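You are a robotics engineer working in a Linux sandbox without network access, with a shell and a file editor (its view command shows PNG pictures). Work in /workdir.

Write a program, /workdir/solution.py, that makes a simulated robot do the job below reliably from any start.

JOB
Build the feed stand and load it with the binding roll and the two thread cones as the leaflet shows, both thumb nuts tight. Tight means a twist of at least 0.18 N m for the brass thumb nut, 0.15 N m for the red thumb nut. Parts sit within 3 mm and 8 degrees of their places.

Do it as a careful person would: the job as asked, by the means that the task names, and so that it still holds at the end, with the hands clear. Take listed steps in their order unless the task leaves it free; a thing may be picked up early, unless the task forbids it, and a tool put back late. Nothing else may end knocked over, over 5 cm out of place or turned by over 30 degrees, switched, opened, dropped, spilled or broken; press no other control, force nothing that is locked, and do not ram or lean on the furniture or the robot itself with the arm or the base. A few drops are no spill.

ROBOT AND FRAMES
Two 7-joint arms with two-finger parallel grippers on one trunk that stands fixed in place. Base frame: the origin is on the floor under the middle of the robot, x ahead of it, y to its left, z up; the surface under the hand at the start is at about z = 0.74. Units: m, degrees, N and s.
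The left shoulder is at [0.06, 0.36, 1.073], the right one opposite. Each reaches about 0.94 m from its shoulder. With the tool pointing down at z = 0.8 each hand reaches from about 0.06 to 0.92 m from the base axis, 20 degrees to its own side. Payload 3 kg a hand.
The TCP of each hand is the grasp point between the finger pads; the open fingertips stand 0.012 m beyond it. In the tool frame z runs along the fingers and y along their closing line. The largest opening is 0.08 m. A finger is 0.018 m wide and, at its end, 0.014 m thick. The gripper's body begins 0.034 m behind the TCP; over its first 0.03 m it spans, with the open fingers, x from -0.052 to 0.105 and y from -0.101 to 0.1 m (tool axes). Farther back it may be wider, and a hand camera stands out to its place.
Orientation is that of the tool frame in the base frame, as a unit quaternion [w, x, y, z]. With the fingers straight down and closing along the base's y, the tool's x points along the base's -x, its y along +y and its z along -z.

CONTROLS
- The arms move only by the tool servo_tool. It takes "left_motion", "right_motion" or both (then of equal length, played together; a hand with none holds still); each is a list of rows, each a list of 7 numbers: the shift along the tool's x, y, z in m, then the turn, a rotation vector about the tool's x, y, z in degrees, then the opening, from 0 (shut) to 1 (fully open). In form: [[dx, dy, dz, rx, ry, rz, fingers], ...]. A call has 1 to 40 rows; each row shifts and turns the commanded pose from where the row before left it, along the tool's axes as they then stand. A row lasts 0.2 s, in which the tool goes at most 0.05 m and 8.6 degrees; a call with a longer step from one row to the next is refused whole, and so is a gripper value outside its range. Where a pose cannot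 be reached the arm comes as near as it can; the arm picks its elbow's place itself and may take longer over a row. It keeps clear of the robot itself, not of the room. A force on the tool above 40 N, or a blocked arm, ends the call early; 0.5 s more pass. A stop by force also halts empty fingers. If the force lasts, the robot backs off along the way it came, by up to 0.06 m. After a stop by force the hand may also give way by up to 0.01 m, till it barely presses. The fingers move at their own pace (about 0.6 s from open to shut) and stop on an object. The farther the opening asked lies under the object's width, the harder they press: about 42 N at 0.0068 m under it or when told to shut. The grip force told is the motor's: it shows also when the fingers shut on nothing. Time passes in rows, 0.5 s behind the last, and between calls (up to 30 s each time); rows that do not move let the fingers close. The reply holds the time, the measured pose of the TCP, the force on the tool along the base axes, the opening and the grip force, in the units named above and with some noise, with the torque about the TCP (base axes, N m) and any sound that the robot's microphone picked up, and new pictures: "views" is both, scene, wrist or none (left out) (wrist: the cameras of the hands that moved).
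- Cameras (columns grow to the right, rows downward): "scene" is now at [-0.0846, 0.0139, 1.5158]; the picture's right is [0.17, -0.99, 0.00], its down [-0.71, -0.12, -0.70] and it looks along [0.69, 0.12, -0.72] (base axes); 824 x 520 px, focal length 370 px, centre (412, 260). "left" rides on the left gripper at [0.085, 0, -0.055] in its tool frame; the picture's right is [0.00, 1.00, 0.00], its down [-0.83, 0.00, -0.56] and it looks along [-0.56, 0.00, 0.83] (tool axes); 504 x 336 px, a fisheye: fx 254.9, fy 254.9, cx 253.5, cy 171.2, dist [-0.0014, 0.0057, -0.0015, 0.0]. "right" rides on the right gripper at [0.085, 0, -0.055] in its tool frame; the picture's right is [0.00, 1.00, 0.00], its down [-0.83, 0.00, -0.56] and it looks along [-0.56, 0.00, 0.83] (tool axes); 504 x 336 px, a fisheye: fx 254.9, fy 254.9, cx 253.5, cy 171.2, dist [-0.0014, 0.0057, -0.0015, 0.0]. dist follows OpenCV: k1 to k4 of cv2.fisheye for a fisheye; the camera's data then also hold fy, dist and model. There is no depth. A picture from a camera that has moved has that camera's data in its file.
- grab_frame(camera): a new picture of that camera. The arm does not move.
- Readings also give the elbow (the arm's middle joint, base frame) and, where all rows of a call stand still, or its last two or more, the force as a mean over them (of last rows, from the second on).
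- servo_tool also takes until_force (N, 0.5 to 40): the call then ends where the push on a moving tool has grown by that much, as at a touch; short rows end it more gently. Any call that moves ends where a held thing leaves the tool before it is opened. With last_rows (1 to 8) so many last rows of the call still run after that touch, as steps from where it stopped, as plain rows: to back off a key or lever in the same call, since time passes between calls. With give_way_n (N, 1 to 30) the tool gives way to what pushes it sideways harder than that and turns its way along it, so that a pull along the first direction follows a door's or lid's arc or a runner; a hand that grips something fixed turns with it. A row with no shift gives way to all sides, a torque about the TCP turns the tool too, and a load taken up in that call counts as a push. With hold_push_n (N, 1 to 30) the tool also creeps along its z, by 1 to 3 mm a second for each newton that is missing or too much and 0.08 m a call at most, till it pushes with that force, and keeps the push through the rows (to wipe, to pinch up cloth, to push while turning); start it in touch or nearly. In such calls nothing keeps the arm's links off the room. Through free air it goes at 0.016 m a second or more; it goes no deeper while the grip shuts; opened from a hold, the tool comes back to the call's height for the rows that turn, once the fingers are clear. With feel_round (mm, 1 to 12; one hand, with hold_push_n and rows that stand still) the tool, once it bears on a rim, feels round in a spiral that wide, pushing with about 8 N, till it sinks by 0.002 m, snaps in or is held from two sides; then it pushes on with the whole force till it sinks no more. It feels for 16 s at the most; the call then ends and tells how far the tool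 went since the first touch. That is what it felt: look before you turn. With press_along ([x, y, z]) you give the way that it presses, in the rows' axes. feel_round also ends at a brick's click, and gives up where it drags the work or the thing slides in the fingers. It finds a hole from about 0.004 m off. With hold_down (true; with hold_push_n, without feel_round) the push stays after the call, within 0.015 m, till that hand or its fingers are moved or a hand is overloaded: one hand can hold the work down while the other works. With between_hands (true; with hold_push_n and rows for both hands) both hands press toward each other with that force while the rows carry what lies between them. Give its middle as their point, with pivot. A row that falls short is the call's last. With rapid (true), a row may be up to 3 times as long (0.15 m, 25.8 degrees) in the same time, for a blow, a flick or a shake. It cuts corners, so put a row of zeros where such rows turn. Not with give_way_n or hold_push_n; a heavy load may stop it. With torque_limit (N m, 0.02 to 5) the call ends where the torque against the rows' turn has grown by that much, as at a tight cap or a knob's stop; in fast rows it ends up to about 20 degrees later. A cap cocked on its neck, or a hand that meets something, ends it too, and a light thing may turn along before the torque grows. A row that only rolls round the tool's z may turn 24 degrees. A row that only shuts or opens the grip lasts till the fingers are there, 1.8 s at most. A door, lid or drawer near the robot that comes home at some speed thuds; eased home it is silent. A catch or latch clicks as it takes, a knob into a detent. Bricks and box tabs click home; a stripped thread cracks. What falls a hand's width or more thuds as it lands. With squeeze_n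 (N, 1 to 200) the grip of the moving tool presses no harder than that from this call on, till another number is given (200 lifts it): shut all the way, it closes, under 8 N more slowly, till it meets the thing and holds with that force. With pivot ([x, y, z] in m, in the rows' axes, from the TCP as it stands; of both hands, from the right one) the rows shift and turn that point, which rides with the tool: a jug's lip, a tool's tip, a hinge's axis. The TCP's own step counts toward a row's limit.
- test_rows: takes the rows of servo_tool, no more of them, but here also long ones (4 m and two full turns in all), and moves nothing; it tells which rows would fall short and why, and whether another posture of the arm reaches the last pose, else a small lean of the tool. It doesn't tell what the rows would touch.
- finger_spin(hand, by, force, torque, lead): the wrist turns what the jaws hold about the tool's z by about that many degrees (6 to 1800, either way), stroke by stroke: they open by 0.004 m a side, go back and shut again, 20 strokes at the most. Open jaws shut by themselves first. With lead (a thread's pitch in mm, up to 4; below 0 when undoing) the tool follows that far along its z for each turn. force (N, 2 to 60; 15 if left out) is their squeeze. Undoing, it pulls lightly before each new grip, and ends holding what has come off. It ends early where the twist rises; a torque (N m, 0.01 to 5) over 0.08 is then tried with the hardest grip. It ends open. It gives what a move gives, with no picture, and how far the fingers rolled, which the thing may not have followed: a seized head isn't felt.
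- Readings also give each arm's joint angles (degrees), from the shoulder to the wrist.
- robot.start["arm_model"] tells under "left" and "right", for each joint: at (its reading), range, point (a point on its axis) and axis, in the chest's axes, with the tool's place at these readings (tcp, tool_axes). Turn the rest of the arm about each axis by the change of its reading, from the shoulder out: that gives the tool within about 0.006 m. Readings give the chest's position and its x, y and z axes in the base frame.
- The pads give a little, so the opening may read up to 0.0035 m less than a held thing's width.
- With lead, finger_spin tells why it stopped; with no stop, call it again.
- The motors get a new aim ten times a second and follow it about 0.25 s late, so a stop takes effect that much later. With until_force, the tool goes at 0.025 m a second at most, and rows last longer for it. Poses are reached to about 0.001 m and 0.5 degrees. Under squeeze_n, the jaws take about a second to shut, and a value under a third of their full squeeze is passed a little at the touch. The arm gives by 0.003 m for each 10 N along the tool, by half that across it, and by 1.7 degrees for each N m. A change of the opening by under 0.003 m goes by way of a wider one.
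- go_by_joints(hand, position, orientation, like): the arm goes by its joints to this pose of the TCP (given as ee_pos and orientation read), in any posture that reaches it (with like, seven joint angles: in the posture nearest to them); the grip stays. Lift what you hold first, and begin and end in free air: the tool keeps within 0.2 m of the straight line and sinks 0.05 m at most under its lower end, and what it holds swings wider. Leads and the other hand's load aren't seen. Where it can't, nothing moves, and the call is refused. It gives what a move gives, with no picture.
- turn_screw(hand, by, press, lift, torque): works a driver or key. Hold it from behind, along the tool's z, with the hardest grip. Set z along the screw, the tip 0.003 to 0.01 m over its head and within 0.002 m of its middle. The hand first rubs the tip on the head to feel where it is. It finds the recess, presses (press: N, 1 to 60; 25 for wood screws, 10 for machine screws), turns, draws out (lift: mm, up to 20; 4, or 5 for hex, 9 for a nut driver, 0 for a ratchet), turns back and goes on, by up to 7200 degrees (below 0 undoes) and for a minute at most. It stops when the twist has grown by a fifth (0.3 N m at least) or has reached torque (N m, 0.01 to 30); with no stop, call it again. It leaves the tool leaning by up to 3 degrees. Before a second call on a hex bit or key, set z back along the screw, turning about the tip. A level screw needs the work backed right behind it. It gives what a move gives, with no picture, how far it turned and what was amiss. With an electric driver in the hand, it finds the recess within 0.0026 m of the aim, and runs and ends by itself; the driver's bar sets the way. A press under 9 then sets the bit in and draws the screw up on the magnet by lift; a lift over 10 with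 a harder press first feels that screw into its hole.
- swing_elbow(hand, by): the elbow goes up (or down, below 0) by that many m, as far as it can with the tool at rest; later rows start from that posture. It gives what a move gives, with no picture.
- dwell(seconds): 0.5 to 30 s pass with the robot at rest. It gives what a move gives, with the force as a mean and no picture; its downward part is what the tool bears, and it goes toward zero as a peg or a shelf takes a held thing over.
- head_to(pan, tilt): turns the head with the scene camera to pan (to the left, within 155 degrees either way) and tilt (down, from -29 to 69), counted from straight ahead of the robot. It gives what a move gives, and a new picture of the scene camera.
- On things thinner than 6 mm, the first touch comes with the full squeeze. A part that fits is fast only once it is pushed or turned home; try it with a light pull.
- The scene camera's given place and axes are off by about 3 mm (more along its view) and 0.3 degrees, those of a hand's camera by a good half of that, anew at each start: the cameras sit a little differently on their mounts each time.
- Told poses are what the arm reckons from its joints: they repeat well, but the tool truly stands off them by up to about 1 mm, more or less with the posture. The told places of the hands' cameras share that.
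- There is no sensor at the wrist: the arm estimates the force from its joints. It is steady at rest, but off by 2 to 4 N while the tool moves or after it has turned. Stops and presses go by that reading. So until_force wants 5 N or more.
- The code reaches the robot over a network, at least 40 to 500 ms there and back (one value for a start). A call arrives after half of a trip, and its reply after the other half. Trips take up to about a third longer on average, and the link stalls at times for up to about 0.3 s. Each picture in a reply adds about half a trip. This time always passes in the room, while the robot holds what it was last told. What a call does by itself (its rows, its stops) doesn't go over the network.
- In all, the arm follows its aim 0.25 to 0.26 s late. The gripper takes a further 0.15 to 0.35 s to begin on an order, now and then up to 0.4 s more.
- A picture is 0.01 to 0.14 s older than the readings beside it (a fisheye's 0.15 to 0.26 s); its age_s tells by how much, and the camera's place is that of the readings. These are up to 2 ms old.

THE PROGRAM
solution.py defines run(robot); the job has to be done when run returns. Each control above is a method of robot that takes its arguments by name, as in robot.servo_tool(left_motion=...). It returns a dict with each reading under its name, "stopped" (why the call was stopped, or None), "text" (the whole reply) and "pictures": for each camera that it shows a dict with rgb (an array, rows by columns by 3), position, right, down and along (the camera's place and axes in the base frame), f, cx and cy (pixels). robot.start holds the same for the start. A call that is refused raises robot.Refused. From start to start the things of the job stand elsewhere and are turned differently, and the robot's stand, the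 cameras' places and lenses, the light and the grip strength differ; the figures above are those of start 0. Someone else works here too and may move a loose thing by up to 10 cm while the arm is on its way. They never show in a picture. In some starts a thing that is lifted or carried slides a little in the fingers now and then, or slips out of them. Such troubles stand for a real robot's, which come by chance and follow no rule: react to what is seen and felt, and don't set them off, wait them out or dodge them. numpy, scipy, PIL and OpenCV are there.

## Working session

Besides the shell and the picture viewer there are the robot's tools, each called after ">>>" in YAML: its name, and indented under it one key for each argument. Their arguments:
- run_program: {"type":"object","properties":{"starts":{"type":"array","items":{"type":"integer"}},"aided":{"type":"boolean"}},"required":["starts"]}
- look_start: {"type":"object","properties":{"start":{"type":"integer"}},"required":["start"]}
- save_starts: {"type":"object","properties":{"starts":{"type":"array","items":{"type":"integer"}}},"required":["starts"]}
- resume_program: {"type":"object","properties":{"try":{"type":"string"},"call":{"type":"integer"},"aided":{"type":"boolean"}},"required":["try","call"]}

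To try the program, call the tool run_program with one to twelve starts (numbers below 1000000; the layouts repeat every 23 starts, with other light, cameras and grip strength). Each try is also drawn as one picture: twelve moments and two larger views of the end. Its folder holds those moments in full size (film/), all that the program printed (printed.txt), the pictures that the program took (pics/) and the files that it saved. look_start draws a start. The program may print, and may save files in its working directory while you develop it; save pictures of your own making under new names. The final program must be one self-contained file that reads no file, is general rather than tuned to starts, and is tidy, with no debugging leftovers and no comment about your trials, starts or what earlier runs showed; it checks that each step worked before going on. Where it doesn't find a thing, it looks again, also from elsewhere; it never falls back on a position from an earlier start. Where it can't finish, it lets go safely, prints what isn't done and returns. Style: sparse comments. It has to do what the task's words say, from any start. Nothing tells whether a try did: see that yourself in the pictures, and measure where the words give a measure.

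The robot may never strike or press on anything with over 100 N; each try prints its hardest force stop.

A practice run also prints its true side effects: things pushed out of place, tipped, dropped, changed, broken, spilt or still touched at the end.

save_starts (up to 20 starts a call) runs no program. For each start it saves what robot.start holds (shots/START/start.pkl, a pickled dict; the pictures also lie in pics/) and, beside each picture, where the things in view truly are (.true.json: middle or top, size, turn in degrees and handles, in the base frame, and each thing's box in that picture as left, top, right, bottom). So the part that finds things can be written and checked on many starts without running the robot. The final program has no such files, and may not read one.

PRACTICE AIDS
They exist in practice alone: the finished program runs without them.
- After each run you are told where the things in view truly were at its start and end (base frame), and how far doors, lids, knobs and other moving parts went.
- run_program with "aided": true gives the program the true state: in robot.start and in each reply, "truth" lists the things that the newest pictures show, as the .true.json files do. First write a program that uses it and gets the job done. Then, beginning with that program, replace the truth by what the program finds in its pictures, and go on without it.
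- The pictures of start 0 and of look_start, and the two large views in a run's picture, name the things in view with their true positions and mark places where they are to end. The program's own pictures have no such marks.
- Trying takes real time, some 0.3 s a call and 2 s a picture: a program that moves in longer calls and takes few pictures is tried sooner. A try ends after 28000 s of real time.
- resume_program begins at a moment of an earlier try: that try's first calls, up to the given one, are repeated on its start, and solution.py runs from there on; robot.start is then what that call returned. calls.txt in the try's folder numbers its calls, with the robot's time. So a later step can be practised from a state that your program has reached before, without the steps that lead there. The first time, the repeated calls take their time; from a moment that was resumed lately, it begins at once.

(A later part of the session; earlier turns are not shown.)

```bash
cd /workdir; cat src/c_vision.py src/d_bench.py
```

```text
# ---------------------------------------------------------------- pictures

TABLE_TOP, MAT_TOP = 740, 752
CAMERA_FROM_TOOL = np.array([0, -39.2, -93.3])  # in the camera's axes


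def hand_pieces(opening):
    """Corners of the fingers and the palm in the tool frame."""
    finger = np.array([(0, 12), (14, 12), (0, -6), (16, -6), (12, -34), (29, -24), (29, -34)], float)
    fingers = [np.array([(x, side * (opening / 2 + y), z) for y, z in finger for x in (-9.5, 9.5)]) for side in (-1, 1)]
    return fingers, [grid([-23, 23], [y, y + 17], [-34, -50]) for y in range(-102, 102, 17)]


def sample(image, pixels):
    flat = pixels.reshape(-1, pixels.shape[-2], 2).astype(np.float32)
    found = cv2.remap(image, flat[..., 0], flat[..., 1], cv2.INTER_LINEAR)
    return found.reshape(pixels.shape[:-1] + image.shape[2:])


class View:
    """A picture of a hand's camera, with its colours taken relative to the mat."""

    def __init__(self, picture, tool, opening, mount, mat_colour=None):
        u, _, v = np.linalg.svd(np.array([picture[k] for k in ('right', 'down', 'along')], float).T)
        self.told = pose(tool[:3, 3] + u @ v @ CAMERA_FROM_TOOL, u @ v)
        self.mount, self.tool, self.opening = mount, tool, opening
        self.focal, self.lens = np.array([picture['f'], picture['fy']]), picture['dist']
        self.centre = np.array([picture['cx'], picture['cy']]) - 0.5
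        rgb = np.asarray(picture['rgb'], np.float32)
        lit = cv2.circle(np.zeros(rgb.shape[:2], np.float32), self.centre.astype(int).tolist(), 272, 1, -1)
        lit[:3] = lit[-3:] = lit[:, :3] = lit[:, -3:] = 0
        fingers, palm = hand_pieces(opening)
        self.field = self.without(lit, [apply(tool, corners) for corners in palm], 5)
        self.clear = self.without(self.field, [apply(tool, corners) for corners in fingers], 5)
        logs = np.log(cv2.GaussianBlur(rgb, (0, 0), 0.8) + 8)
        self.mat_colour = self._mat_colour(logs, mat_colour)
        self.image = (cv2.GaussianBlur(rgb, (0, 0), 0.6) + 8) * np.exp(-self.mat_colour)
        self.colours = self._classes(logs - self.mat_colour)

    @property
    def camera(self):
        return self.told @ self.mount

    @property
    def eye(self):
        return self.camera[:3, 3]

    def project(self, points):
        camera = self.camera
        q = (points - camera[:3, 3]) @ camera[:3, :3]
        r = np.hypot(q[..., 0], q[..., 1]) + 1e-9
        a = np.arctan2(r, q[..., 2])
        bent = a * np.polyval([*self.lens[::-1], 1], a * a)
        return self.centre + self.focal * q[..., :2] * (bent / r)[..., None]

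    def rays(self):
        """Directions of every other pixel, in the camera's axes."""
        rows, columns = (np.arange(0.5, n, 2) for n in self.clear.shape)
        bent = (np.stack(np.meshgrid(columns, rows), -1) - self.centre) / self.focal
        a = np.linalg.norm(bent, axis=2, keepdims=True)
        return np.dstack([unit(bent) * np.sin(a), np.cos(a)])

    def slopes(self, points):
        """Pixels of the points, and how they move with each coordinate."""
        pixels = self.project(points[:, None] + 0.1 * np.eye(4, 3, -1))
        return pixels[:, 0], 10 * (pixels[:, 1:] - pixels[:, :1])

    def without(self, mask, bodies, border):
        mask = mask.copy()
        for corners in bodies:
            hull = cv2.convexHull(self.project(corners).astype(np.int32))
            cv2.fillConvexPoly(mask, hull, 0)
            cv2.polylines(mask, [hull], True, 0, border)
        return mask

    def shows(self, points):
        pixels, (x, y, z) = self.project(points), apply(inverse(self.tool), points).T
        before_fingers = (z < 30) & ((x > 10) | (abs(y) < self.opening / 2 - 1))
        return np.where(before_fingers, sample(self.field, pixels), sample(self.clear, pixels)) > 0.9

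    def _mat_colour(self, logs, before):
        spots = grid(np.arange(560, 870, 8.), np.arange(-340, 450, 8.), [MAT_TOP])
        spots = spots[self.shows(spots)]
        if len(spots) < 50:
            return before if before is not None else np.median(logs.reshape(-1, 3), 0)
        seen = sample(logs, self.project(spots))
        colour = np.median(seen, 0) if before is None else before
        for _ in range(3):
            off = seen - colour
            alike = (np.ptp(off, axis=1) < 0.07) & (abs(off[:, 1]) < 0.45)
            if alike.sum() > 30:
                colour = np.median(seen[alike], 0)
        return colour

    def _classes(self, logs):
        red, blue, light = logs[..., 0] - logs[..., 1], logs[..., 2] - logs[..., 1], logs.max(2)

        def near(r, b, reach):
            return ramp(np.hypot(red - r, blue - b), 1.25 * reach, 0.75 * reach)

        grey = near(0.02, 0.03, 0.16)
        plain = (near(0, 0, 0.04) * (abs(light) < 0.4) * self.clear).astype(np.float32)
        around = cv2.blur(plain * light, (71, 71)) / (cv2.blur(plain, (71, 71)) + 0.03)
        mat = near(0, 0, 0.11) * ramp(abs(light - around), 0.35, 0.15)
        blue_base, wood = near(-0.21, 0.25, 0.17), near(0.23, -0.23, 0.17)
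        maps = [ramp(red, 0.5, 0.7) * ramp(blue, -0.45, -0.3),
                near(0.52, -0.7, 0.25),
                ramp(blue, -0.45, -0.65) * ramp(red + 0.5 * blue, 0.15, 0.0),
                ramp(red, -0.2, -0.35) * ramp(blue, -0.05, -0.2),
                blue_base,
                wood,
                ramp(light, -0.5, -0.75) * near(0.02, 0.05, 0.3),
                grey * ramp(light - around + 3 * red, 0.1, 0.3),
                near(0.02, 0.05, 0.2) * (1 - mat),
                mat,
                np.full_like(red, 0.5)]
        return np.vstack(maps).astype(np.float32)

    def colour(self, pixels, classes):
        """How well the pixels match their colour classes."""
        rows = np.clip(pixels[..., 1], 0, len(self.clear) - 1) + classes * len(self.clear)
        return sample(self.colours, np.stack([pixels[..., 0], rows], -1))

    def features(self, shape, T, others, kind='outline'):
        """The shape's outline or surface points that this picture shows, in the base frame."""
        rows = getattr(shape, kind)(apply(inverse(T), self.eye))
        count = len(rows)
        rows[:, :3] = apply(T, rows[:, :3])
        for k in range(3, rows.shape[1] - 1, 3):
            rows[:, k:k + 3] = rows[:, k:k + 3] @ T[:3, :3].T
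        if count:
            rows = rows[self.shows(rows[:, :3]) & ~hidden(rows[:, :3], self.eye, others)]
        return rows, len(rows) / max(count, 1)


def edge_frames(view, rows):
    """Pixels, slopes and image normals of outline points, and which of them border the body."""
    pixels, slopes = view.slopes(rows[:, :3])
    run = unit(np.einsum('ni,nij->nj', rows[:, 3:6], slopes))
    normals = run[:, ::-1] * [1, -1]
    outward = dot(normals, np.einsum('ni,nij->nj', rows[:, 6:9], slopes))
    return pixels, slopes, normals * np.where(outward < 0, -1, 1)[:, None], outward != 0


def likeness(shape, T, views, others, shifts=np.zeros((1, 3))):
    """How well the shape matches the pictures at each shift of its pose, from 0 to about 1."""
    total, weight = np.zeros(len(shifts)), 0.1
    for view in views:
        rows, share = view.features(shape, T, others)
        if share < 0.2 or len(rows) < 8:
            continue
        rows = rows[::len(rows) // 100 + 1]
        pixels, slopes, normals, rim = edge_frames(view, rows)
        pixels = pixels + np.einsum('si,nij->snj', shifts, slopes)
        inner, outer = pixels - 1.5 * normals, pixels + 1.5 * normals
        step = np.linalg.norm(np.sqrt(sample(view.image, inner)) - np.sqrt(sample(view.image, outer)), axis=2)
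        step = ramp(step, 0.03, 0.2)
        border = np.where(rows[:, 9] == ANY, 0.7 * step, view.colour(inner, rows[:, 9]) - view.colour(outer, rows[:, 9]))
        skin, _ = view.features(shape, T, others, 'surface')
        skin, filled = skin[skin[:, 6] != ANY], step
        if len(skin):
            pixels, slopes = view.slopes(skin[:, :3])
            filled = view.colour(pixels + np.einsum('si,nij->snj', shifts, slopes), skin[:, 6])
        score = step.mean(1) + (border * rim).sum(1) / max(rim.sum(), 1) + filled.mean(1)
        trust = share * min(1, 250 / np.linalg.norm(T[:3, 3] - view.eye))
        total, weight = total + trust * score / 2.5, weight + trust
    return total / weight


def search(shape, T, views, others, shifts):
    scores = likeness(shape, T, views, others, shifts)
    return scores.max(), shifted(T, shifts[scores.argmax()])


def edge_offsets(view, rows, window):
    """How far the nearest fitting edge lies from each outline point, in pixels along its normal."""
    pixels, slopes, normals, rim = edge_frames(view, rows)
    steps = np.arange(-window - 2, window + 2.01, 0.5)
    line = pixels[:, None] + steps[:, None] * normals[:, None]
    aside = (normals[:, ::-1] * [1, -1])[:, None]
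    profile = sum(sample(view.image, line + k * aside) for k in (-1, 0, 1)) / 3
    slope = np.linalg.norm(profile[:, 4:-2] - profile[:, 2:-4], axis=2)
    own = view.colour(line, rows[:, 9:])
    inner, outer = own[:, :-6], own[:, 6:]
    fitting = 0.15 + np.where(rim[:, None], inner * (1 - 0.7 * outer), inner * outer)
    steps = steps[3:-3]
    peaks = np.zeros(slope.shape, bool)
    peaks[:, 1:-1] = (slope[:, 1:-1] >= slope[:, 2:]) & (slope[:, 1:-1] > slope[:, :-2])
    contrast = slope / np.sqrt(profile[:, 3:-3].mean(2) + 0.01) / 2
    best = (peaks * np.sqrt(contrast) * fitting * np.exp(-(steps / window) ** 2)).argmax(1).clip(1, len(steps) - 2)
    n = np.arange(len(rows))
    before, peak, after = (slope[n, best + k] for k in (-1, 0, 1))
    offsets = steps[best] + (0.25 * (before - after) / np.minimum(before - 2 * peak + after, -1e-6)).clip(-0.5, 0.5)
    weights = peaks[n, best] * ramp(contrast[n, best], 0.012, 0.06) * ramp(fitting[n, best], 0.1, 0.5) * np.where(rim, 1, 0.5)
    return offsets, weights, np.einsum('nij,nj->ni', slopes, normals)


def support(shape, T, views, others):
    """How much edge lies on the outline beyond what chance would give, as a share of the shape's edge points."""
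    total = 0
    for view in views:
        rows, _ = view.features(shape, T, others)
        if len(rows):
            offsets, weights, _ = edge_offsets(view, rows, 2)
            total += (weights * np.exp(-(offsets / 0.7) ** 2) - 0.12).sum()
    return total / len(shape.edges) / len(views)


def refine(shape, T, views, others, spread, about=None, mount=None, windows=(4, 3, 2, 2, 1.5)):
    """Fits the pose to the edges in the pictures, and with it the camera's mount if one is given.

    spread: how far the pose may be off along and round the axes of the frame `about`.
    Also gives the share of edges that fit.
    """
    about = pose(apply(T, UP * shape.height / 2)) if about is None else about
    spread = np.r_[spread, [1.5, 1.5, 2, 0.25, 0.25, 0.25] if mount is not None else []]
    prior, moved, share = np.diag(1 / np.maximum(spread, 1e-3) ** 2), np.zeros(len(spread)), 0
    for window in windows:
        found = []
        for view in views:
            rows, _ = view.features(shape, T, others)
            if len(rows) >= 8:
                offsets, weights, by_place = edge_offsets(view, rows, window)
                frames = [(about, 1)] + [(view.camera, -1)] * (mount is not None)
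                found.append(np.column_stack([offsets, weights] + [
                    sign * by @ frame[:3, :3] for frame, sign in frames
                    for by in (by_place, np.radians(np.cross(rows[:, :3] - frame[:3, 3], by_place)))]))
        if not found:
            return T, 0
        offsets, weights, by = np.split(np.vstack(found), [1, 2], axis=1)
        change = np.zeros(len(spread))
        for _ in range(6):
            misses = offsets - by @ change[:, None]
            trust = weights / (1 + (misses / (0.25 * window)) ** 2)
            change = np.linalg.solve(by.T @ (trust * by) + prior, (by.T @ (trust * offsets))[:, 0] - prior @ moved)
        share = np.mean((abs(misses) < 0.8) & (weights > 0.1))
        moved += change
        T = about @ pose(change[:3], turn(*change[3:6])) @ inverse(about) @ T
        about = shifted(about, about[:3, :3] @ change[:3])
        if mount is not None:
            mount[:] = mount @ pose(change[6:9], turn(*change[9:]))
    return T, share

# ---------------------------------------------------------------- the bench

KIT = ['yellow flange', 'white flange', 'roll', 'red cone', 'pad', 'pad', 'washer', 'plate', 'plate', 'mast', 'black cone',
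       'roller', 'guide', 'holder', 'holder', 'brass nut', 'red nut', 'pin', 'pin', 'spring']
STANDS = {'pin': 'cup', 'mast': 'block', **dict.fromkeys(['washer', 'roller', 'spring', 'plate', 'pad', 'guide'], 'peg')}

# What to look for: colour, radius and height of a blob.
CUES = {
    'yellow flange': [(YELLOW, 60, 5)], 'white flange': [(WHITE, 60, 5)], 'roll': [(BLACK, 48, 15)],
    'red cone': [(RED, 24, 15), (RED, 20, 45)], 'black cone': [(BLACK, 24, 15), (BLACK, 20, 45)],
    'pad': [(ORANGE, 25, 12)], 'washer': [(RED, 25, 8)], 'plate': [(BLACK, 30, 10)], 'roller': [(GREEN, 10, 18)],
    'guide': [(BLACK, 11, 18)], 'holder': [(WHITE, 14, 28), (WHITE, 14, 10)], 'brass nut': [(YELLOW, 15, 7)],
    'red nut': [(RED, 12, 6)], 'spring': [(WOOD, 8, 4), (WHITE, 8, 8), (GREY, 8, 8)],
    'pin': [(WOOD, 10, 12), (GREY, 6, 4)], 'mast': [(WOOD, 13, 22), (GREY, 8, 6)],
}

# The furniture, from the middle of the mat's foot.
MAT_HALF, BASE_HALF = np.array([168, 439]), np.array([75, 170])
TABLE_FRONT, TABLE_BACK, TABLE_HALF = -195, 380, 507
LEAFLET_FOOT, LEAFLET_LEAN, LEAFLET_HALF, LEAFLET_TOP = 181, 0.56, 214, 266
WALL, DOOR_FRAME = 540, (-145, 510)


class Thing:
    def __init__(self, name, T=None):
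        self.name, self.shape, self.T = name, SHAPES[name], T
        self.standing, self.seated, self.goal, self.last = name in STANDS, False, None, None

    def lose(self):
        self.T, self.last = None, self.last if self.T is None else self.middle
        self.seated, self.goal = False, None

    @property
    def look(self):
        return self.shape + SHAPES[STANDS[self.name]] if self.standing else self.shape

    @property
    def middle(self):
        return apply(self.T, UP * self.shape.height / 2)

    @property
    def fair(self):
        """The least likeness at which it counts as seen."""
        return 0.36 if self.name in ('pin', 'mast', 'spring') else 0.45 if self.name == 'holder' else 0.5

    @property
    def sure(self):
        return self.fair + 0.22


def box_distance(points, T, low, high):
    q = apply(inverse(T), points)
    return np.linalg.norm(np.maximum(np.maximum(low - q, q - high), 0), axis=-1)


def first(pair):
    return pair[0]


def nearest(views, place, count):
    showing = [view for view in views if view.shows(np.array([place]))[0]]
    return sorted(showing, key=lambda view: np.linalg.norm(view.eye - place))[:count]


class Bench:
    """What is known of the table and the things on it."""

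    def __init__(self):
        self.base, self.mat = Thing('base'), None
        self.parts, self.stands = [Thing(name) for name in KIT], []

    def things(self, *but):
        return [t for t in [self.base] + self.parts + self.stands if t.T is not None and t not in but]

    def screens(self, *but):
        """Cylinders that hide what is behind them."""
        return np.vstack([np.zeros((0, 5))] + [t.shape.columns(t.T) for t in self.things(*but)]) - [0, 0, 0, 0, 1.5]

    def move_base(self, T):
        change = T @ inverse(self.base.T)
        for thing in [self.base] + [part for part in self.parts if part.goal]:
            thing.T = change @ thing.T

    def stack(self, post):
        return [post] + [part for part in self.parts if part.goal and part.goal.host is post]

    def move_post(self, post, T):
        change = T @ inverse(post.T)
        for thing in self.stack(post):
            thing.T = change @ thing.T

    def lift(self, thing):
        if thing.standing:
            self.stands, thing.standing = self.stands + [Thing(STANDS[thing.name], thing.T)], False

    @contextmanager
    def supposing(self, moves):
        stands, before = self.stands, [(thing, thing.T, thing.standing) for thing in moves]
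        for thing, T in moves.items():
            self.lift(thing)
            thing.T = T
        yield
        self.stands = stands
        for thing, T, standing in before:
            thing.T, thing.standing = T, standing

    def inside_mat(self, place):
        """How far a place lies inside the mat's edge, and the way out there."""
        q = apply(inverse(self.mat), place)[:2]
        k = np.argmin(MAT_HALF - abs(q))
        return MAT_HALF[k] - abs(q[k]), self.mat[:3, k] * np.sign(q[k])

    @property
    def free_y(self):
        """How far to the left a hand can roll without nearing the wall."""
        return self.mat[1, 3] + WALL - 135

    def on_base(self, points, margin=0):
        return (abs(apply(inverse(self.base.T), points)[..., :2]) < BASE_HALF + margin).all(-1)

    def ground_distance(self, points):
        return np.minimum.reduce([
            box_distance(points, self.mat, [TABLE_FRONT, -TABLE_HALF, -60], [TABLE_BACK, TABLE_HALF, 0]),
            box_distance(points, self.mat, [*-MAT_HALF, 0], [*MAT_HALF, MAT_TOP - TABLE_TOP]),
            box_distance(points, self.base.T, [*-BASE_HALF, 0], [*BASE_HALF, 12])])

    def wall_distance(self, points):
        x, y, z = np.moveaxis(apply(inverse(self.mat), points), -1, 0)
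        before = (LEAFLET_FOOT + LEAFLET_LEAN * z - x) / np.hypot(1, LEAFLET_LEAN)
        leaflet = np.linalg.norm(np.maximum([before, abs(y + 4) - LEAFLET_HALF, z - LEAFLET_TOP], 0), axis=0)
        return np.minimum.reduce([leaflet, WALL - y, np.hypot(*np.maximum([x - DOOR_FRAME[0], DOOR_FRAME[1] - y], 0))])

    def room(self, beads, things):
        """How far each set of spheres (x, y, z, radius) keeps from these things, up to 40."""
        flat = beads.reshape(-1, 4)
        gaps = np.full(len(flat), 40.)
        for thing in things:
            shape = thing.look
            near = np.flatnonzero((flat[:, 2] - flat[:, 3] < shape.columns(thing.T)[:, 4].max() + 40)
                                  & (apart(flat.T, thing.middle) < np.hypot(shape.radius, shape.height / 2) + flat[:, 3] + 40))
            if len(near):
                gaps[near] = np.minimum(gaps[near], shape.distance(apply(inverse(thing.T), flat[near, :3])) - flat[near, 3])
        return gaps.reshape(beads.shape[:-1]).min(-1)

    def open_ground(self, view):
        """The pixels that look at the table, with no known part in the way."""
        camera = inverse(self.mat) @ view.camera
        eye, rays = camera[:3, 3], view.rays() @ camera[:3, :3].T
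        x, y, _ = np.moveaxis(eye - rays * eye[2] / np.minimum(rays[..., 2:], -1e-3), -1, 0)
        ground = (x > TABLE_FRONT) & (x < TABLE_BACK) & (abs(y) < TABLE_HALF)
        facing = np.array([1, 0, -LEAFLET_LEAN])
        _, y, z = np.moveaxis(eye + rays * (LEAFLET_FOOT - eye @ facing) / np.maximum(rays @ facing, 1e-3)[..., None], -1, 0)
        ground &= (abs(y + 4) > LEAFLET_HALF + 4) | (z < -5)
        known = [apply(thing.T, thing.look.edges[:, :3]) for thing in self.things(self.base, *self.stands) if thing.name != 'guide']
        return view.without(view.clear * cv2.resize(ground.astype(np.float32), view.clear.shape[::-1]), known, 3)

    def hints(self, thing, views, count):
        """The places where the pictures agree best on an unexplained blob of the thing's colour."""
        xs, ys = np.arange(TABLE_FRONT, 280, 2.5), np.arange(-TABLE_HALF, TABLE_HALF, 2.5)
        grounds = [self.open_ground(view) for view in views]
        if thing.last is not None:
            yield thing.last
        for colour, radius, height in CUES[thing.name]:
            spots = apply(self.mat, grid(xs, ys, [height + MAT_TOP - TABLE_TOP])).reshape(len(xs), len(ys), 3)
            total, weight = 0, 0.3
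            for view, ground in zip(views, grounds):
                pixels = view.project(spots)
                trust = sample(ground, pixels) * np.minimum(1, 300 / np.linalg.norm(spots - view.eye, axis=2)) ** 2
                total, weight = total + trust * view.colour(pixels, colour), weight + trust
            seen, possible = total / weight, self.wall_distance(spots) > radius / 2
            if thing.standing:
                inside = box_distance(spots, self.mat, [*(12 - MAT_HALF), 0], [*(MAT_HALF - 12), 100]) == 0
                possible &= inside & ~self.on_base(spots, 20)
                seen *= possible
            elif colour == WOOD:
                continue
            seen = cv2.GaussianBlur(seen, (0, 0), radius / 5) - 0.7 * cv2.GaussianBlur(seen, (0, 0), radius / 1.5)
            for x, y, r, _, _ in self.screens(*self.stands):
                possible &= apart(spots.T, (x, y)).T > r + 2
            for _ in range(count):
                place = spots[np.unravel_index(np.where(possible, seen, -1).argmax(), seen.shape)]
                possible &= apart(spots.T, place).T > 1.3 * radius + 8
                yield place

    def attitudes(self, thing, place):
        """Ways in which a thing may rest at a place, each with its levels: the usual ones, then the rare ones."""
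        shape = thing.shape
        headings = [heading(self.mat[:3, 0]) + a for a in ([0] if shape.round else [0, -10, 10])]
        depth, out = self.inside_mat(place)
        levels = [TABLE_TOP] * int(depth < 10) + [MAT_TOP] * int(depth > -15) + [MAT_TOP + 12] * int(self.on_base(place, 15))
        usual, rare = [(turn(z=a), levels) for a in headings], []
        if thing.standing:
            return [usual]
        columns = self.screens(thing)
        gaps = apart(columns.T, place) - columns[:, 2]
        levels += sorted(columns[(gaps < 10) & (columns[:, 2] > 7), 4] + 1.5)[-1:]
        if min(gaps, default=np.inf) < shape.radius + shape.height / 2 or self.on_base(place, shape.radius):
            rare += [(turn(z=a) @ turn(y=lean), levels[:2]) for a in range(0, 360, 45)
                     for lean in [12, 25, 45] + [78] * int(shape.height > shape.radius)]
        if abs(depth) < shape.radius + shape.height / 3:
            leans = (10,) if shape.radius > 40 else (12, 25, 45)
            usual += [(turn(*np.cross(UP, out) * a), [TABLE_TOP, TABLE_TOP + 3]) for a in leans]
        if shape.height > 0.8 * shape.radius:
            rare += [(turn(z=a) @ turn(y=90 + shape.taper), levels) for a in range(0, 360, 12 if shape.height > 60 else 30)]
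        if not shape.round:
            rare += [(turn(z=a), levels) for a in range(20, 350, 10)]
        return [usual, rare + [(turn(z=a) @ turn(x=180), levels) for a in headings]]

    def match(self, thing, place, views, attitudes):
        """The best of these attitudes near a place: its likeness and pose."""
        shape, others, views = thing.look, self.screens(thing), nearest(views, place, 6)
        line, tried = np.arange(-4, 5) * np.clip(shape.radius / 6, 2.5, 4), []
        for axes, levels in attitudes:
            shifts = grid(line, line, np.subtract(levels, levels[0]))
            tried.append(search(shape, shape.rested(place, axes, levels[0]), views, others, shifts))
        found = []
        for _, T in sorted(tried, key=first, reverse=True)[:3]:
            _, T = search(shape, T, views, others, grid(line, line, [0]))
            lean = 6 if 1 < tilt(T) < 60 else 0.3
            T, _ = refine(shape, T, views, others, [4, 4, 1 + lean / 3, lean, lean, 8], windows=(4, 3, 2, 2))
            found.append((likeness(shape, T, views, others)[0] * self.possible(thing, T), T))
        return max(found, key=first)

    def possible(self, thing, T):
        others, middle = self.things(thing, *self.stands), apply(T, UP * thing.shape.height / 2)
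        return (self.room(np.array([[*middle, 2]]), others) > 0 and self.wall_distance(middle) > thing.shape.radius / 3
                and thing.shape.distance(apply(inverse(T), [other.middle for other in others])).min() > 2
                and (self.inside_mat(T[:3, 3])[0] > 10 or not thing.standing))

    def find(self, thing, views):
        """Searches the pictures for a thing, first in its stand if it has one."""
        thing.T, standing = None, thing.standing
        for thing.standing in [True, False] if standing else [False]:
            found = [(0, None)]
            for place in self.hints(thing, views, 4):
                for attitudes in self.attitudes(thing, place):
                    found.append(self.match(thing, place, views, attitudes))
                    if found[-1][0] > thing.sure and thing.name != 'holder':
                        break
                if max(found, key=first)[0] > thing.sure:
                    break
            score, T = max(found, key=first)
            if score > thing.fair:
                thing.T = T
                return score
        thing.standing = standing
        return 0
```

```bash
cd /workdir; cat src/e_arm.py src/g_eyes.py
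```

```text
# ---------------------------------------------------------------- arms

class Trouble(Exception):
    """A step did not go as planned."""


def packed(low, high, radius):
    """Spheres that fill a box."""
    lines = [np.linspace(a + radius, b - radius, round((b - a - 2 * radius) / (1.4 * radius)) + 1) for a, b in zip(low, high)]
    return grid(*lines, [radius + 0.5])


HAND = np.vstack([packed((-22, -101, -54), (22, 101, -34), 10), packed((-28, -101, -106), (28, 101, -44), 22),
                  packed((-54, -19, -82), (-26, 19, -42), 12), packed((22, -21, -100), (108, 21, -40), 14),
                  grid([0], [0], [-140, -190, -240], [56])])
REST_JOINTS, LINK_BEADS = [7, 2, -8, 114, 0, 64, -1], 9


def hand_beads(opening):
    z = np.array([9.5, 4, -2, -9, -16, -23, -30])
    inner, outer = np.interp(z, [-34, -6], [12, 0]) + 2.5, np.interp(z, [-24, -6, 12], [29, 16, 14]) - 2.5
    finger = [(x, opening / 2 + y, h, 2.5) for h, *ys in zip(z, inner, outer) for y in ys for x in (-6.5, 0, 6.5)]
    return np.vstack([finger, np.multiply(finger, [1, -1, 1, 1]), HAND])


def carried(tools, beads):
    places = beads[:, :3] @ tools[:, :3, :3].transpose(0, 2, 1) + tools[:, None, :3, 3]
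    return np.dstack([places, np.broadcast_to(beads[:, 3], places.shape[:2])])


def tool_at(place, yaw=0.):
    return pose(place, turn(z=yaw) @ DOWN)


class Arm:
    def __init__(self, robot, side):
        self.robot, self.side, self.sign = robot, side, 1 if side == 'left' else -1
        self.shoulder = np.array([60, 360 * self.sign, 1073.])
        self.rest = tool_at((590, 370 * self.sign, 1120))
        self.mount, self.mat_colour = np.eye(4), None
        self.held = self.hold = self.grip_width = None
        self.bumps = []
        self.read(robot.start)
        self.opening = self.width

    def read(self, reply):
        self.reply, self.width = reply, 1000 * reply[self.side + '_opening']
        axes = Rotation.from_quat(np.roll(reply[self.side + '_orientation'], -1)).as_matrix()
        self.tool = pose(1000 * np.array(reply[self.side + '_ee_pos']), axes)
        self.force, self.moment, self.joints = (np.array(reply[self.side + name]) for name in ('_ft_force', '_moment', '_joint angles'))
        if self.held:
            self.held.T = self.tool @ self.hold

    def posture(self, tools):
        """For an arm in one plane with the tool: wrist, direction of the forearm, last joint, and a cost of the reach."""
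        along = tools[:, :3, 2]
        knuckle = tools[:, :3, 3] - 210 * along
        across = unit(np.cross(along, knuckle - self.shoulder))
        ahead = np.cross(across, along)
        wrist = knuckle - 88 * ahead
        line, stretch = unit(wrist - self.shoulder), np.linalg.norm(wrist - self.shoulder, axis=1)
        droop = 0.211 + np.arccos(np.clip((stretch ** 2 + 393 ** 2 - 327 ** 2) / (2 * stretch * 393), -1, 1))[:, None]
        forearm = np.cos(droop) * line + np.sin(droop) * np.cross(line, across)
        roll = -np.degrees(np.arctan2(dot(ahead, tools[:, :3, 1]), -dot(ahead, tools[:, :3, 0])))
        roll = (roll + 45 * self.sign + 180) % 360 - 180
        bend = angle(line, along) - np.degrees(droop[:, 0]) - 20 * ramp(stretch, 680, 620)
        twist = angle(across, unit(np.cross(line, UP)))
        wound = abs(roll) + 25 * ramp(twist, 20, 55)
        over = -self.sign * tools[:, 1, 3]
        cost = (ramp(stretch, 675, 715) + ramp(bend, 15, 0) + ramp(twist, 15, 55) + ramp(wound, 100, 148) / 2
                + ramp(over, 120, 260))
        for bump in self.bumps:
            alike = (tools[:, :3, :3] * bump[:3, :3]).sum((1, 2)) > 2.75
            cost += 4 * (alike & (np.linalg.norm(tools[:, :3, 3] - bump[:3, 3], axis=1) < 70))
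        within = (stretch < 715) & (bend > 0) & (twist < 55) & (wound < 148) & (over < 260)
        return wrist, forearm, roll - 45 * self.sign, np.where(within, cost, np.inf)

    def beads(self, tools, opening):
        """Spheres round the hand, wrist, forearm and elbow at each of these poses. Rolling the hand swings the elbow."""
        wrist, forearm, roll, _ = self.posture(tools)
        inward = self.sign * unit(np.cross(wrist - self.shoulder, -tools[:, :3, 2]))
        links = [np.c_[wrist - back * forearm + aside * inward, 66 + 25 * abs(inward[:, 2])]
                 for back, aside in grid([0, 70, 140, 210], [0, 68])]
        elbow = wrist - 384 * forearm
        elbow[:, 1] -= 0.003 * (elbow[:, 0] - self.shoulder[0]) * roll
        links.append(np.c_[elbow, np.full(len(tools), 115)])
        return np.hstack([carried(tools, hand_beads(opening)), np.stack(links, 1)])

    def coordinates(self, T):
        """Place, lean and yaw, with the yaw counted within the range of the last joint."""
        lean = swing(-UP, T[:3, 2])
        yaw = heading((turn(*-lean) @ T[:3, :3] @ DOWN)[:, 0])
        near = heading(T[:3, 3] - self.shoulder) + self.posture(T[None])[2][0]
        return np.r_[T[:3, 3], lean[:2], (yaw - near + 180) % 360 - 180 + near]

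    def line(self, start, end, step=45.):
        a, b = self.coordinates(start), self.coordinates(end)
        count = int(max(np.linalg.norm((b - a)[:3]) / step, np.linalg.norm((b - a)[3:]) / 8)) + 1
        return [pose(q[:3], turn(*q[3:5]) @ turn(z=q[5]) @ DOWN) for q in np.linspace(a, b, count + 1)[1:]]

    def call(self, control, **arguments):
        try:
            self.read(getattr(self.robot, control)(**arguments))
        except self.robot.Refused as reason:
            raise Trouble(f'the {self.side} arm refused a move: {reason}')

    @property
    def swivel(self):
        """How far the elbow has drifted round from where the last joint's angle would have it."""
        return abs(self.joints[2] + 0.18 * self.joints[6] - REST_JOINTS[2])

    def unswivel(self):
        self.call('go_by_joints', hand=self.side, position=list(self.rest[:3, 3] / 1000), orientation=[0, 0, 1, 0],
                  like=REST_JOINTS)
        log('follow', self, [self.rest], {})

    def follow(self, poses, views='none', **options):
        """Runs through the poses, one row each. Tells whether it got to the end without a stop."""
        while poses:
            part, poses = poses[:40], poses[40:]
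            changes = [inverse(a) @ b for a, b in zip([self.tool] + part, part)]
            rows = [[*map(float, c[:3, 3] / 1000), *map(float, Rotation.from_matrix(c[:3, :3]).as_rotvec(degrees=True)),
                     float(np.clip(self.opening / 80, 0, 1))] for c in changes]
            self.call('servo_tool', **{self.side + '_motion': rows}, views='none' if poses else views, **options)
            log('follow', self, part, options)
            if self.held and ('left the tool' in str(self.reply['stopped']) or self.width < self.grip_width - 7):
                thing, self.held = self.held, None
                thing.lose()
                raise Trouble(f'the {thing.name} slipped out of the fingers')
            if self.reply['stopped']:
                return False
        return True

    def move(self, *ends, step=45., look=False):
        """Goes through free air, and takes a picture at the end if asked to."""
        poses = []
        for start, end in zip((self.tool,) + ends, ends):
            poses += self.line(start, end, step) + [end]
        if not self.follow(poses + poses[-1:] * 2 * look, 'wrist' if look else 'none'):
            self.bumps.append(self.tool)
            raise Trouble(f'the {self.side} arm was stopped: {self.reply["stopped"]}')
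        if np.linalg.norm(self.tool[:3, 3] - ends[-1][:3, 3]) > 8:
            raise Trouble(f'the {self.side} arm fell short')
        return self.view(self.reply) if look else None

    def feel(self, end, step, force):
        """Goes slowly toward a pose until it touches something. Tells how much of the way is left."""
        self.follow(self.line(self.tool, end, step), until_force=force)
        return np.linalg.norm(self.tool[:3, 3] - end[:3, 3])

    def roll(self, by, rate, pitch=0., rests=0):
        """Turns the hand about its own axis, sinking as on a thread."""
        angles = np.linspace(0, by, int(np.ceil(abs(by) / rate)) + 1)[1:]
        poses = [raised(spun(self.tool, a), -pitch * a / 360) for a in angles]
        self.follow(poses + poses[-1:] * rests)

    def fingers(self, opening, **options):
        self.opening = opening
        self.follow([self.tool] * 3, **options)

    def view(self, reply):
        view = View(reply['pictures'][self.side], self.tool, self.width, self.mount, self.mat_colour)
        self.mat_colour = view.mat_colour
        log('view', self, view)
        return view

# ---------------------------------------------------------------- looking

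class Eyes:
    """Takes the pictures and keeps the bench up to date."""

    def __init__(self, bench, arms, planner):
        self.bench, self.arms, self.planner = bench, arms, planner

    def park(self, arm):
        if np.linalg.norm(arm.tool[:3, 3] - arm.rest[:3, 3]) > 20:
            arm.move(*self.planner.route(arm, arm.rest))
        if arm.swivel > 12:
            arm.unswivel()

    def travel(self, arm, end, look=False):
        far = apart(arm.tool[:3, 3], end[:3, 3]) > 100
        for other in self.arms:
            if other is not arm or (not arm.held and arm.swivel > (12 if far else 20)):
                self.park(other)
        return arm.move(*self.planner.route(arm, end), look=look)

    def overview(self, arm, again=0):
        """High poses from which a hand sees its half of the table."""
        x, y, _ = self.bench.base.T[:3, 3]
        stops = [[(-115, 130, 0), (-115, 380, 0), (75, 330, -90), (75, 150, 70)],
                 [(-130, 260, 0), (-20, 380, 70), (60, 250, -30), (-20, 40, -140), (-60, 60, 60)]][again]
        return [tool_at((x + dx, y + arm.sign * dy, 1020), arm.sign * yaw) for dx, dy, yaw in stops]

    def find_base(self, views):
        base, places = self.bench.base, grid(np.arange(450, 950, 5.), np.arange(-400, 500, 5.), [MAT_TOP + 12])
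        blue = np.max([view.colour(view.project(places), BLUE) * view.shows(places) for view in views], 0)
        place = places[cv2.blur(blue.reshape(100, -1), (68, 30)).argmax()] - 12 * UP
        line, others = np.arange(-30, 31, 3.), self.bench.screens(base, *[part for part in self.bench.parts if part.seated])
        score, T = max((search(base.shape, pose(place, turn(z=a)), views, others, grid(line, line, [0]))
                        for a in range(-21, 22, 3)), key=first)
        T, _ = refine(base.shape, T, views, others, [5, 5, 0, 0.1, 0.1, 2], windows=(6, 4, 3, 2))
        score = likeness(base.shape, T, views, others)[0]
        log('base', T, score)
        return T if score > 0.4 else None

    def survey(self):
        """Finds the base, calibrates both cameras on it, and finds the mat and the parts."""
        bench, views, high = self.bench, [], []
        for arm in self.arms:
            arm.move(raised(arm.tool, max(0, 1020 - arm.tool[2, 3])), arm.rest)
            arm.unswivel()
        for y in (150, 30, 280):
            views.append(self.arms[0].move(tool_at((560, y, 1020)), look=True))
            bench.base.T = self.find_base(views)
            if bench.base.T is not None:
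                break
        else:
            raise Trouble('the base is not to be seen')
        for arm in self.arms:
            over = bench.base.T[:3, 3] * [1, 1, 0] + [0, 40 * arm.sign, 0]
            round_base = [tool_at(over + z * UP, heading(over - arm.shoulder) + arm.sign * yaw)
                          for z, yaw in ((990, 80), (905, 80), (905, 0), (905, -80), (905, -160))]
            views = [arm.move(T, look=True) for T in self.overview(arm) + round_base]
            arm.move(raised(arm.tool, 115), arm.rest)
            self.park(arm)
            bench.base.T, share = refine(bench.base.shape, bench.base.T, views, np.zeros((0, 5)), [5, 5, 0, 0.1, 0.1, 2],
                                         mount=arm.mount, windows=(8, 6, 4, 3, 2, 2, 1.5, 1.5))
            log('calibrated', arm, bench.base.T, share)
            high += views[:5]
        line = np.arange(-40, 41, 2.)
        _, T = search(SHAPES['mat'], raised(bench.base.T, TABLE_TOP - MAT_TOP), high, bench.screens(), grid(line, line, [0]))
        bench.mat, _ = refine(SHAPES['mat'], T, high, bench.screens(), [5, 5, 0.1, 0, 0, 1])
        for part in bench.parts:
            score = bench.find(part, high)
            log('found', part, score)

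    def seek(self, thing, goal=None):
        """Looks for a part on its post and round the place where it was last, then all over the table."""
        rounds = [[(arm, T) for T in self.overview(arm, again)] for again in (0, 1) for arm in self.arms]
        if thing.last is not None:
            arm = min(self.arms, key=lambda arm: apart(arm.shoulder, thing.last))
            out = unit((thing.last - arm.shoulder) * [1, 1, 0])
            over = arm.shoulder + out * min(apart(arm.shoulder, thing.last) - 30, 740) - 80 * UP
            over[1] = min(over[1], self.bench.free_y)
            tools = np.array([tool_at(over, heading(out) + arm.sign * yaw) for yaw in range(70, -131, -20)])
            tools = tools[self.planner.strain(arm, tools, 80) < np.inf]
            if len(tools):
                rounds.insert(0, [(arm, T) for T in tools[[0, len(tools) // 2, -1]]])
        views, before = [], None
        for stops in rounds:
            views += [self.travel(arm, T, look=True) for arm, T in stops]
            if goal and self.on_post(thing, goal, nearest(views, goal.T[:3, 3], 3), goal.entry + 14):
                return
            score = self.bench.find(thing, views)
            log('found', thing, score)
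            if score > thing.sure or (score and before is not None and apart(before, thing.middle) < 6):
                return
            before = thing.middle if score else None
        if thing.T is None:
            raise Trouble(f'the {thing.name} is not to be found')

    def inspect(self, thing, views):
        """Measures a part that should be where it was. Tells whether it is."""
        bench, shape, line = self.bench, thing.look, np.arange(-4., 5)
        others, starts = bench.screens(thing), [thing.T]
        if thing.last is not None and not thing.goal:
            starts += [bench.match(thing, thing.middle, views, ways)[1] for ways in bench.attitudes(thing, thing.middle)]
        fits = []
        for T in starts:
            uneven = tilt(T) > 3 or thing.goal or abs(bench.inside_mat(thing.middle)[0]) < shape.radius + 3
            lean = 4 if uneven else 1 if thing.name in ('pin', 'mast') else 0.4
            _, T = search(shape, T, views, others, grid(line, line, [0]))
            T, _ = refine(shape, T, views, others, [2, 2, 1 + lean / 4, lean, lean, 3])
            fits.append((support(shape, T, views, others) - 0.02 * bool(fits), T))
        _, T = max(fits, key=first)
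        score = likeness(shape, T, views, others)[0]
        log('inspect', thing, T, views, score, fits[0][0])
        if score > thing.fair:
            thing.T = T
        return score > thing.fair

    def inspect_hold(self, arm, view):
        """Measures how a part sits in the fingers. Tells by how much it has moved."""
        thing, tool, views = arm.held, arm.tool, [view]
        shape, others = thing.shape, self.bench.screens(thing)
        firm, _ = refine(shape, thing.T, views, others, [0.6, 0.3, 0.6, 0.3, 0.7, 0.3], tool, windows=(3, 2, 1.5, 1.5))
        shifts, fits = grid(np.arange(-6., 7), [0], np.arange(-6., 14)) @ tool[:3, :3].T, []
        for a in (0, -3, 3, -6, 6, -10, 10, -15, 15, -21, 21, -28, 28):
            _, T = search(shape, tool @ pose(axes=turn(y=a)) @ arm.hold, views, others, shifts)
            T, _ = refine(shape, T, views, others, [1.5, 0.4, 2, 0.5, 3, 0.5], tool, windows=(4, 3, 2, 1.5))
            fits.append((support(shape, T, views, others), T))
        steady = support(shape, firm, views, others)
        best, slid = max(fits, key=first)
        T = slid if best > 1.8 * max(steady, 0) + 0.04 else firm
        log('hold', arm, firm, slid, views, [steady, best], T is slid)
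        moved = np.linalg.norm(apply(T, shape.edges[:, :3]) - apply(thing.T, shape.edges[:, :3]), axis=1).max()
        thing.T, arm.hold = T, inverse(tool) @ T
        return moved

    def inspect_host(self, goal, views):
        """Measures the base, and the lean of the pin or mast that a part is to go on."""
        bench, host = self.bench, goal.host
        T, share = refine(bench.base.shape, bench.base.T, views, bench.screens(bench.base), [1.5, 1.5, 0.8, 0.1, 0.1, 0.3],
                          pose(goal.T[:3, 3]), windows=(6, 4, 3, 2, 1.5))
        log('host', bench.base, T, views, share)
        if share < 0.3:
            raise Trouble('the base is not where it was')
        bench.move_base(T)
        if host is not bench.base:
            T, share = refine(host.shape, host.T, views, bench.screens(host), [0.15, 0.15, 0.3, 0.8, 0.8, 1],
                              raised(host.T, 10), windows=(6, 4, 3, 2, 1.5))
            log('host', host, T, views, share)
            if share > 0.3:
                bench.move_post(host, T)
            elif share < 0.2 and bench.stack(host) == [host]:
                host.lose()
                raise Trouble(f'the {host.name} is not in its socket')

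    def on_post(self, thing, goal, views, highest):
        """Looks for a part on its post, up to so high over its seat. Tells whether it is there."""
        shape, others, seat = thing.shape, self.bench.screens(thing), goal.seat
        line = np.arange(-1.5, 1.6, 0.75)
        _, T = max((search(shape, seat @ pose(UP * h), views, others, grid(line, line, line))
                    for h in np.arange(0, highest + 1, 3)), key=first)
        T, share = refine(shape, seat @ pose(UP * (T[2, 3] - seat[2, 3])), views, others, [0.5, 0.5, 2, 0.8, 0.8, 2])
        score = likeness(shape, T, views, others)[0]
        log('onpost', thing, goal, T, views, score, share)
        if score < thing.fair or share < 0.2:
            return False
        thing.T, thing.goal, thing.standing = T, goal, False
        thing.seated = abs(goal.height(thing)) < 3.5 and goal.kind != 'thread'
        return True
```

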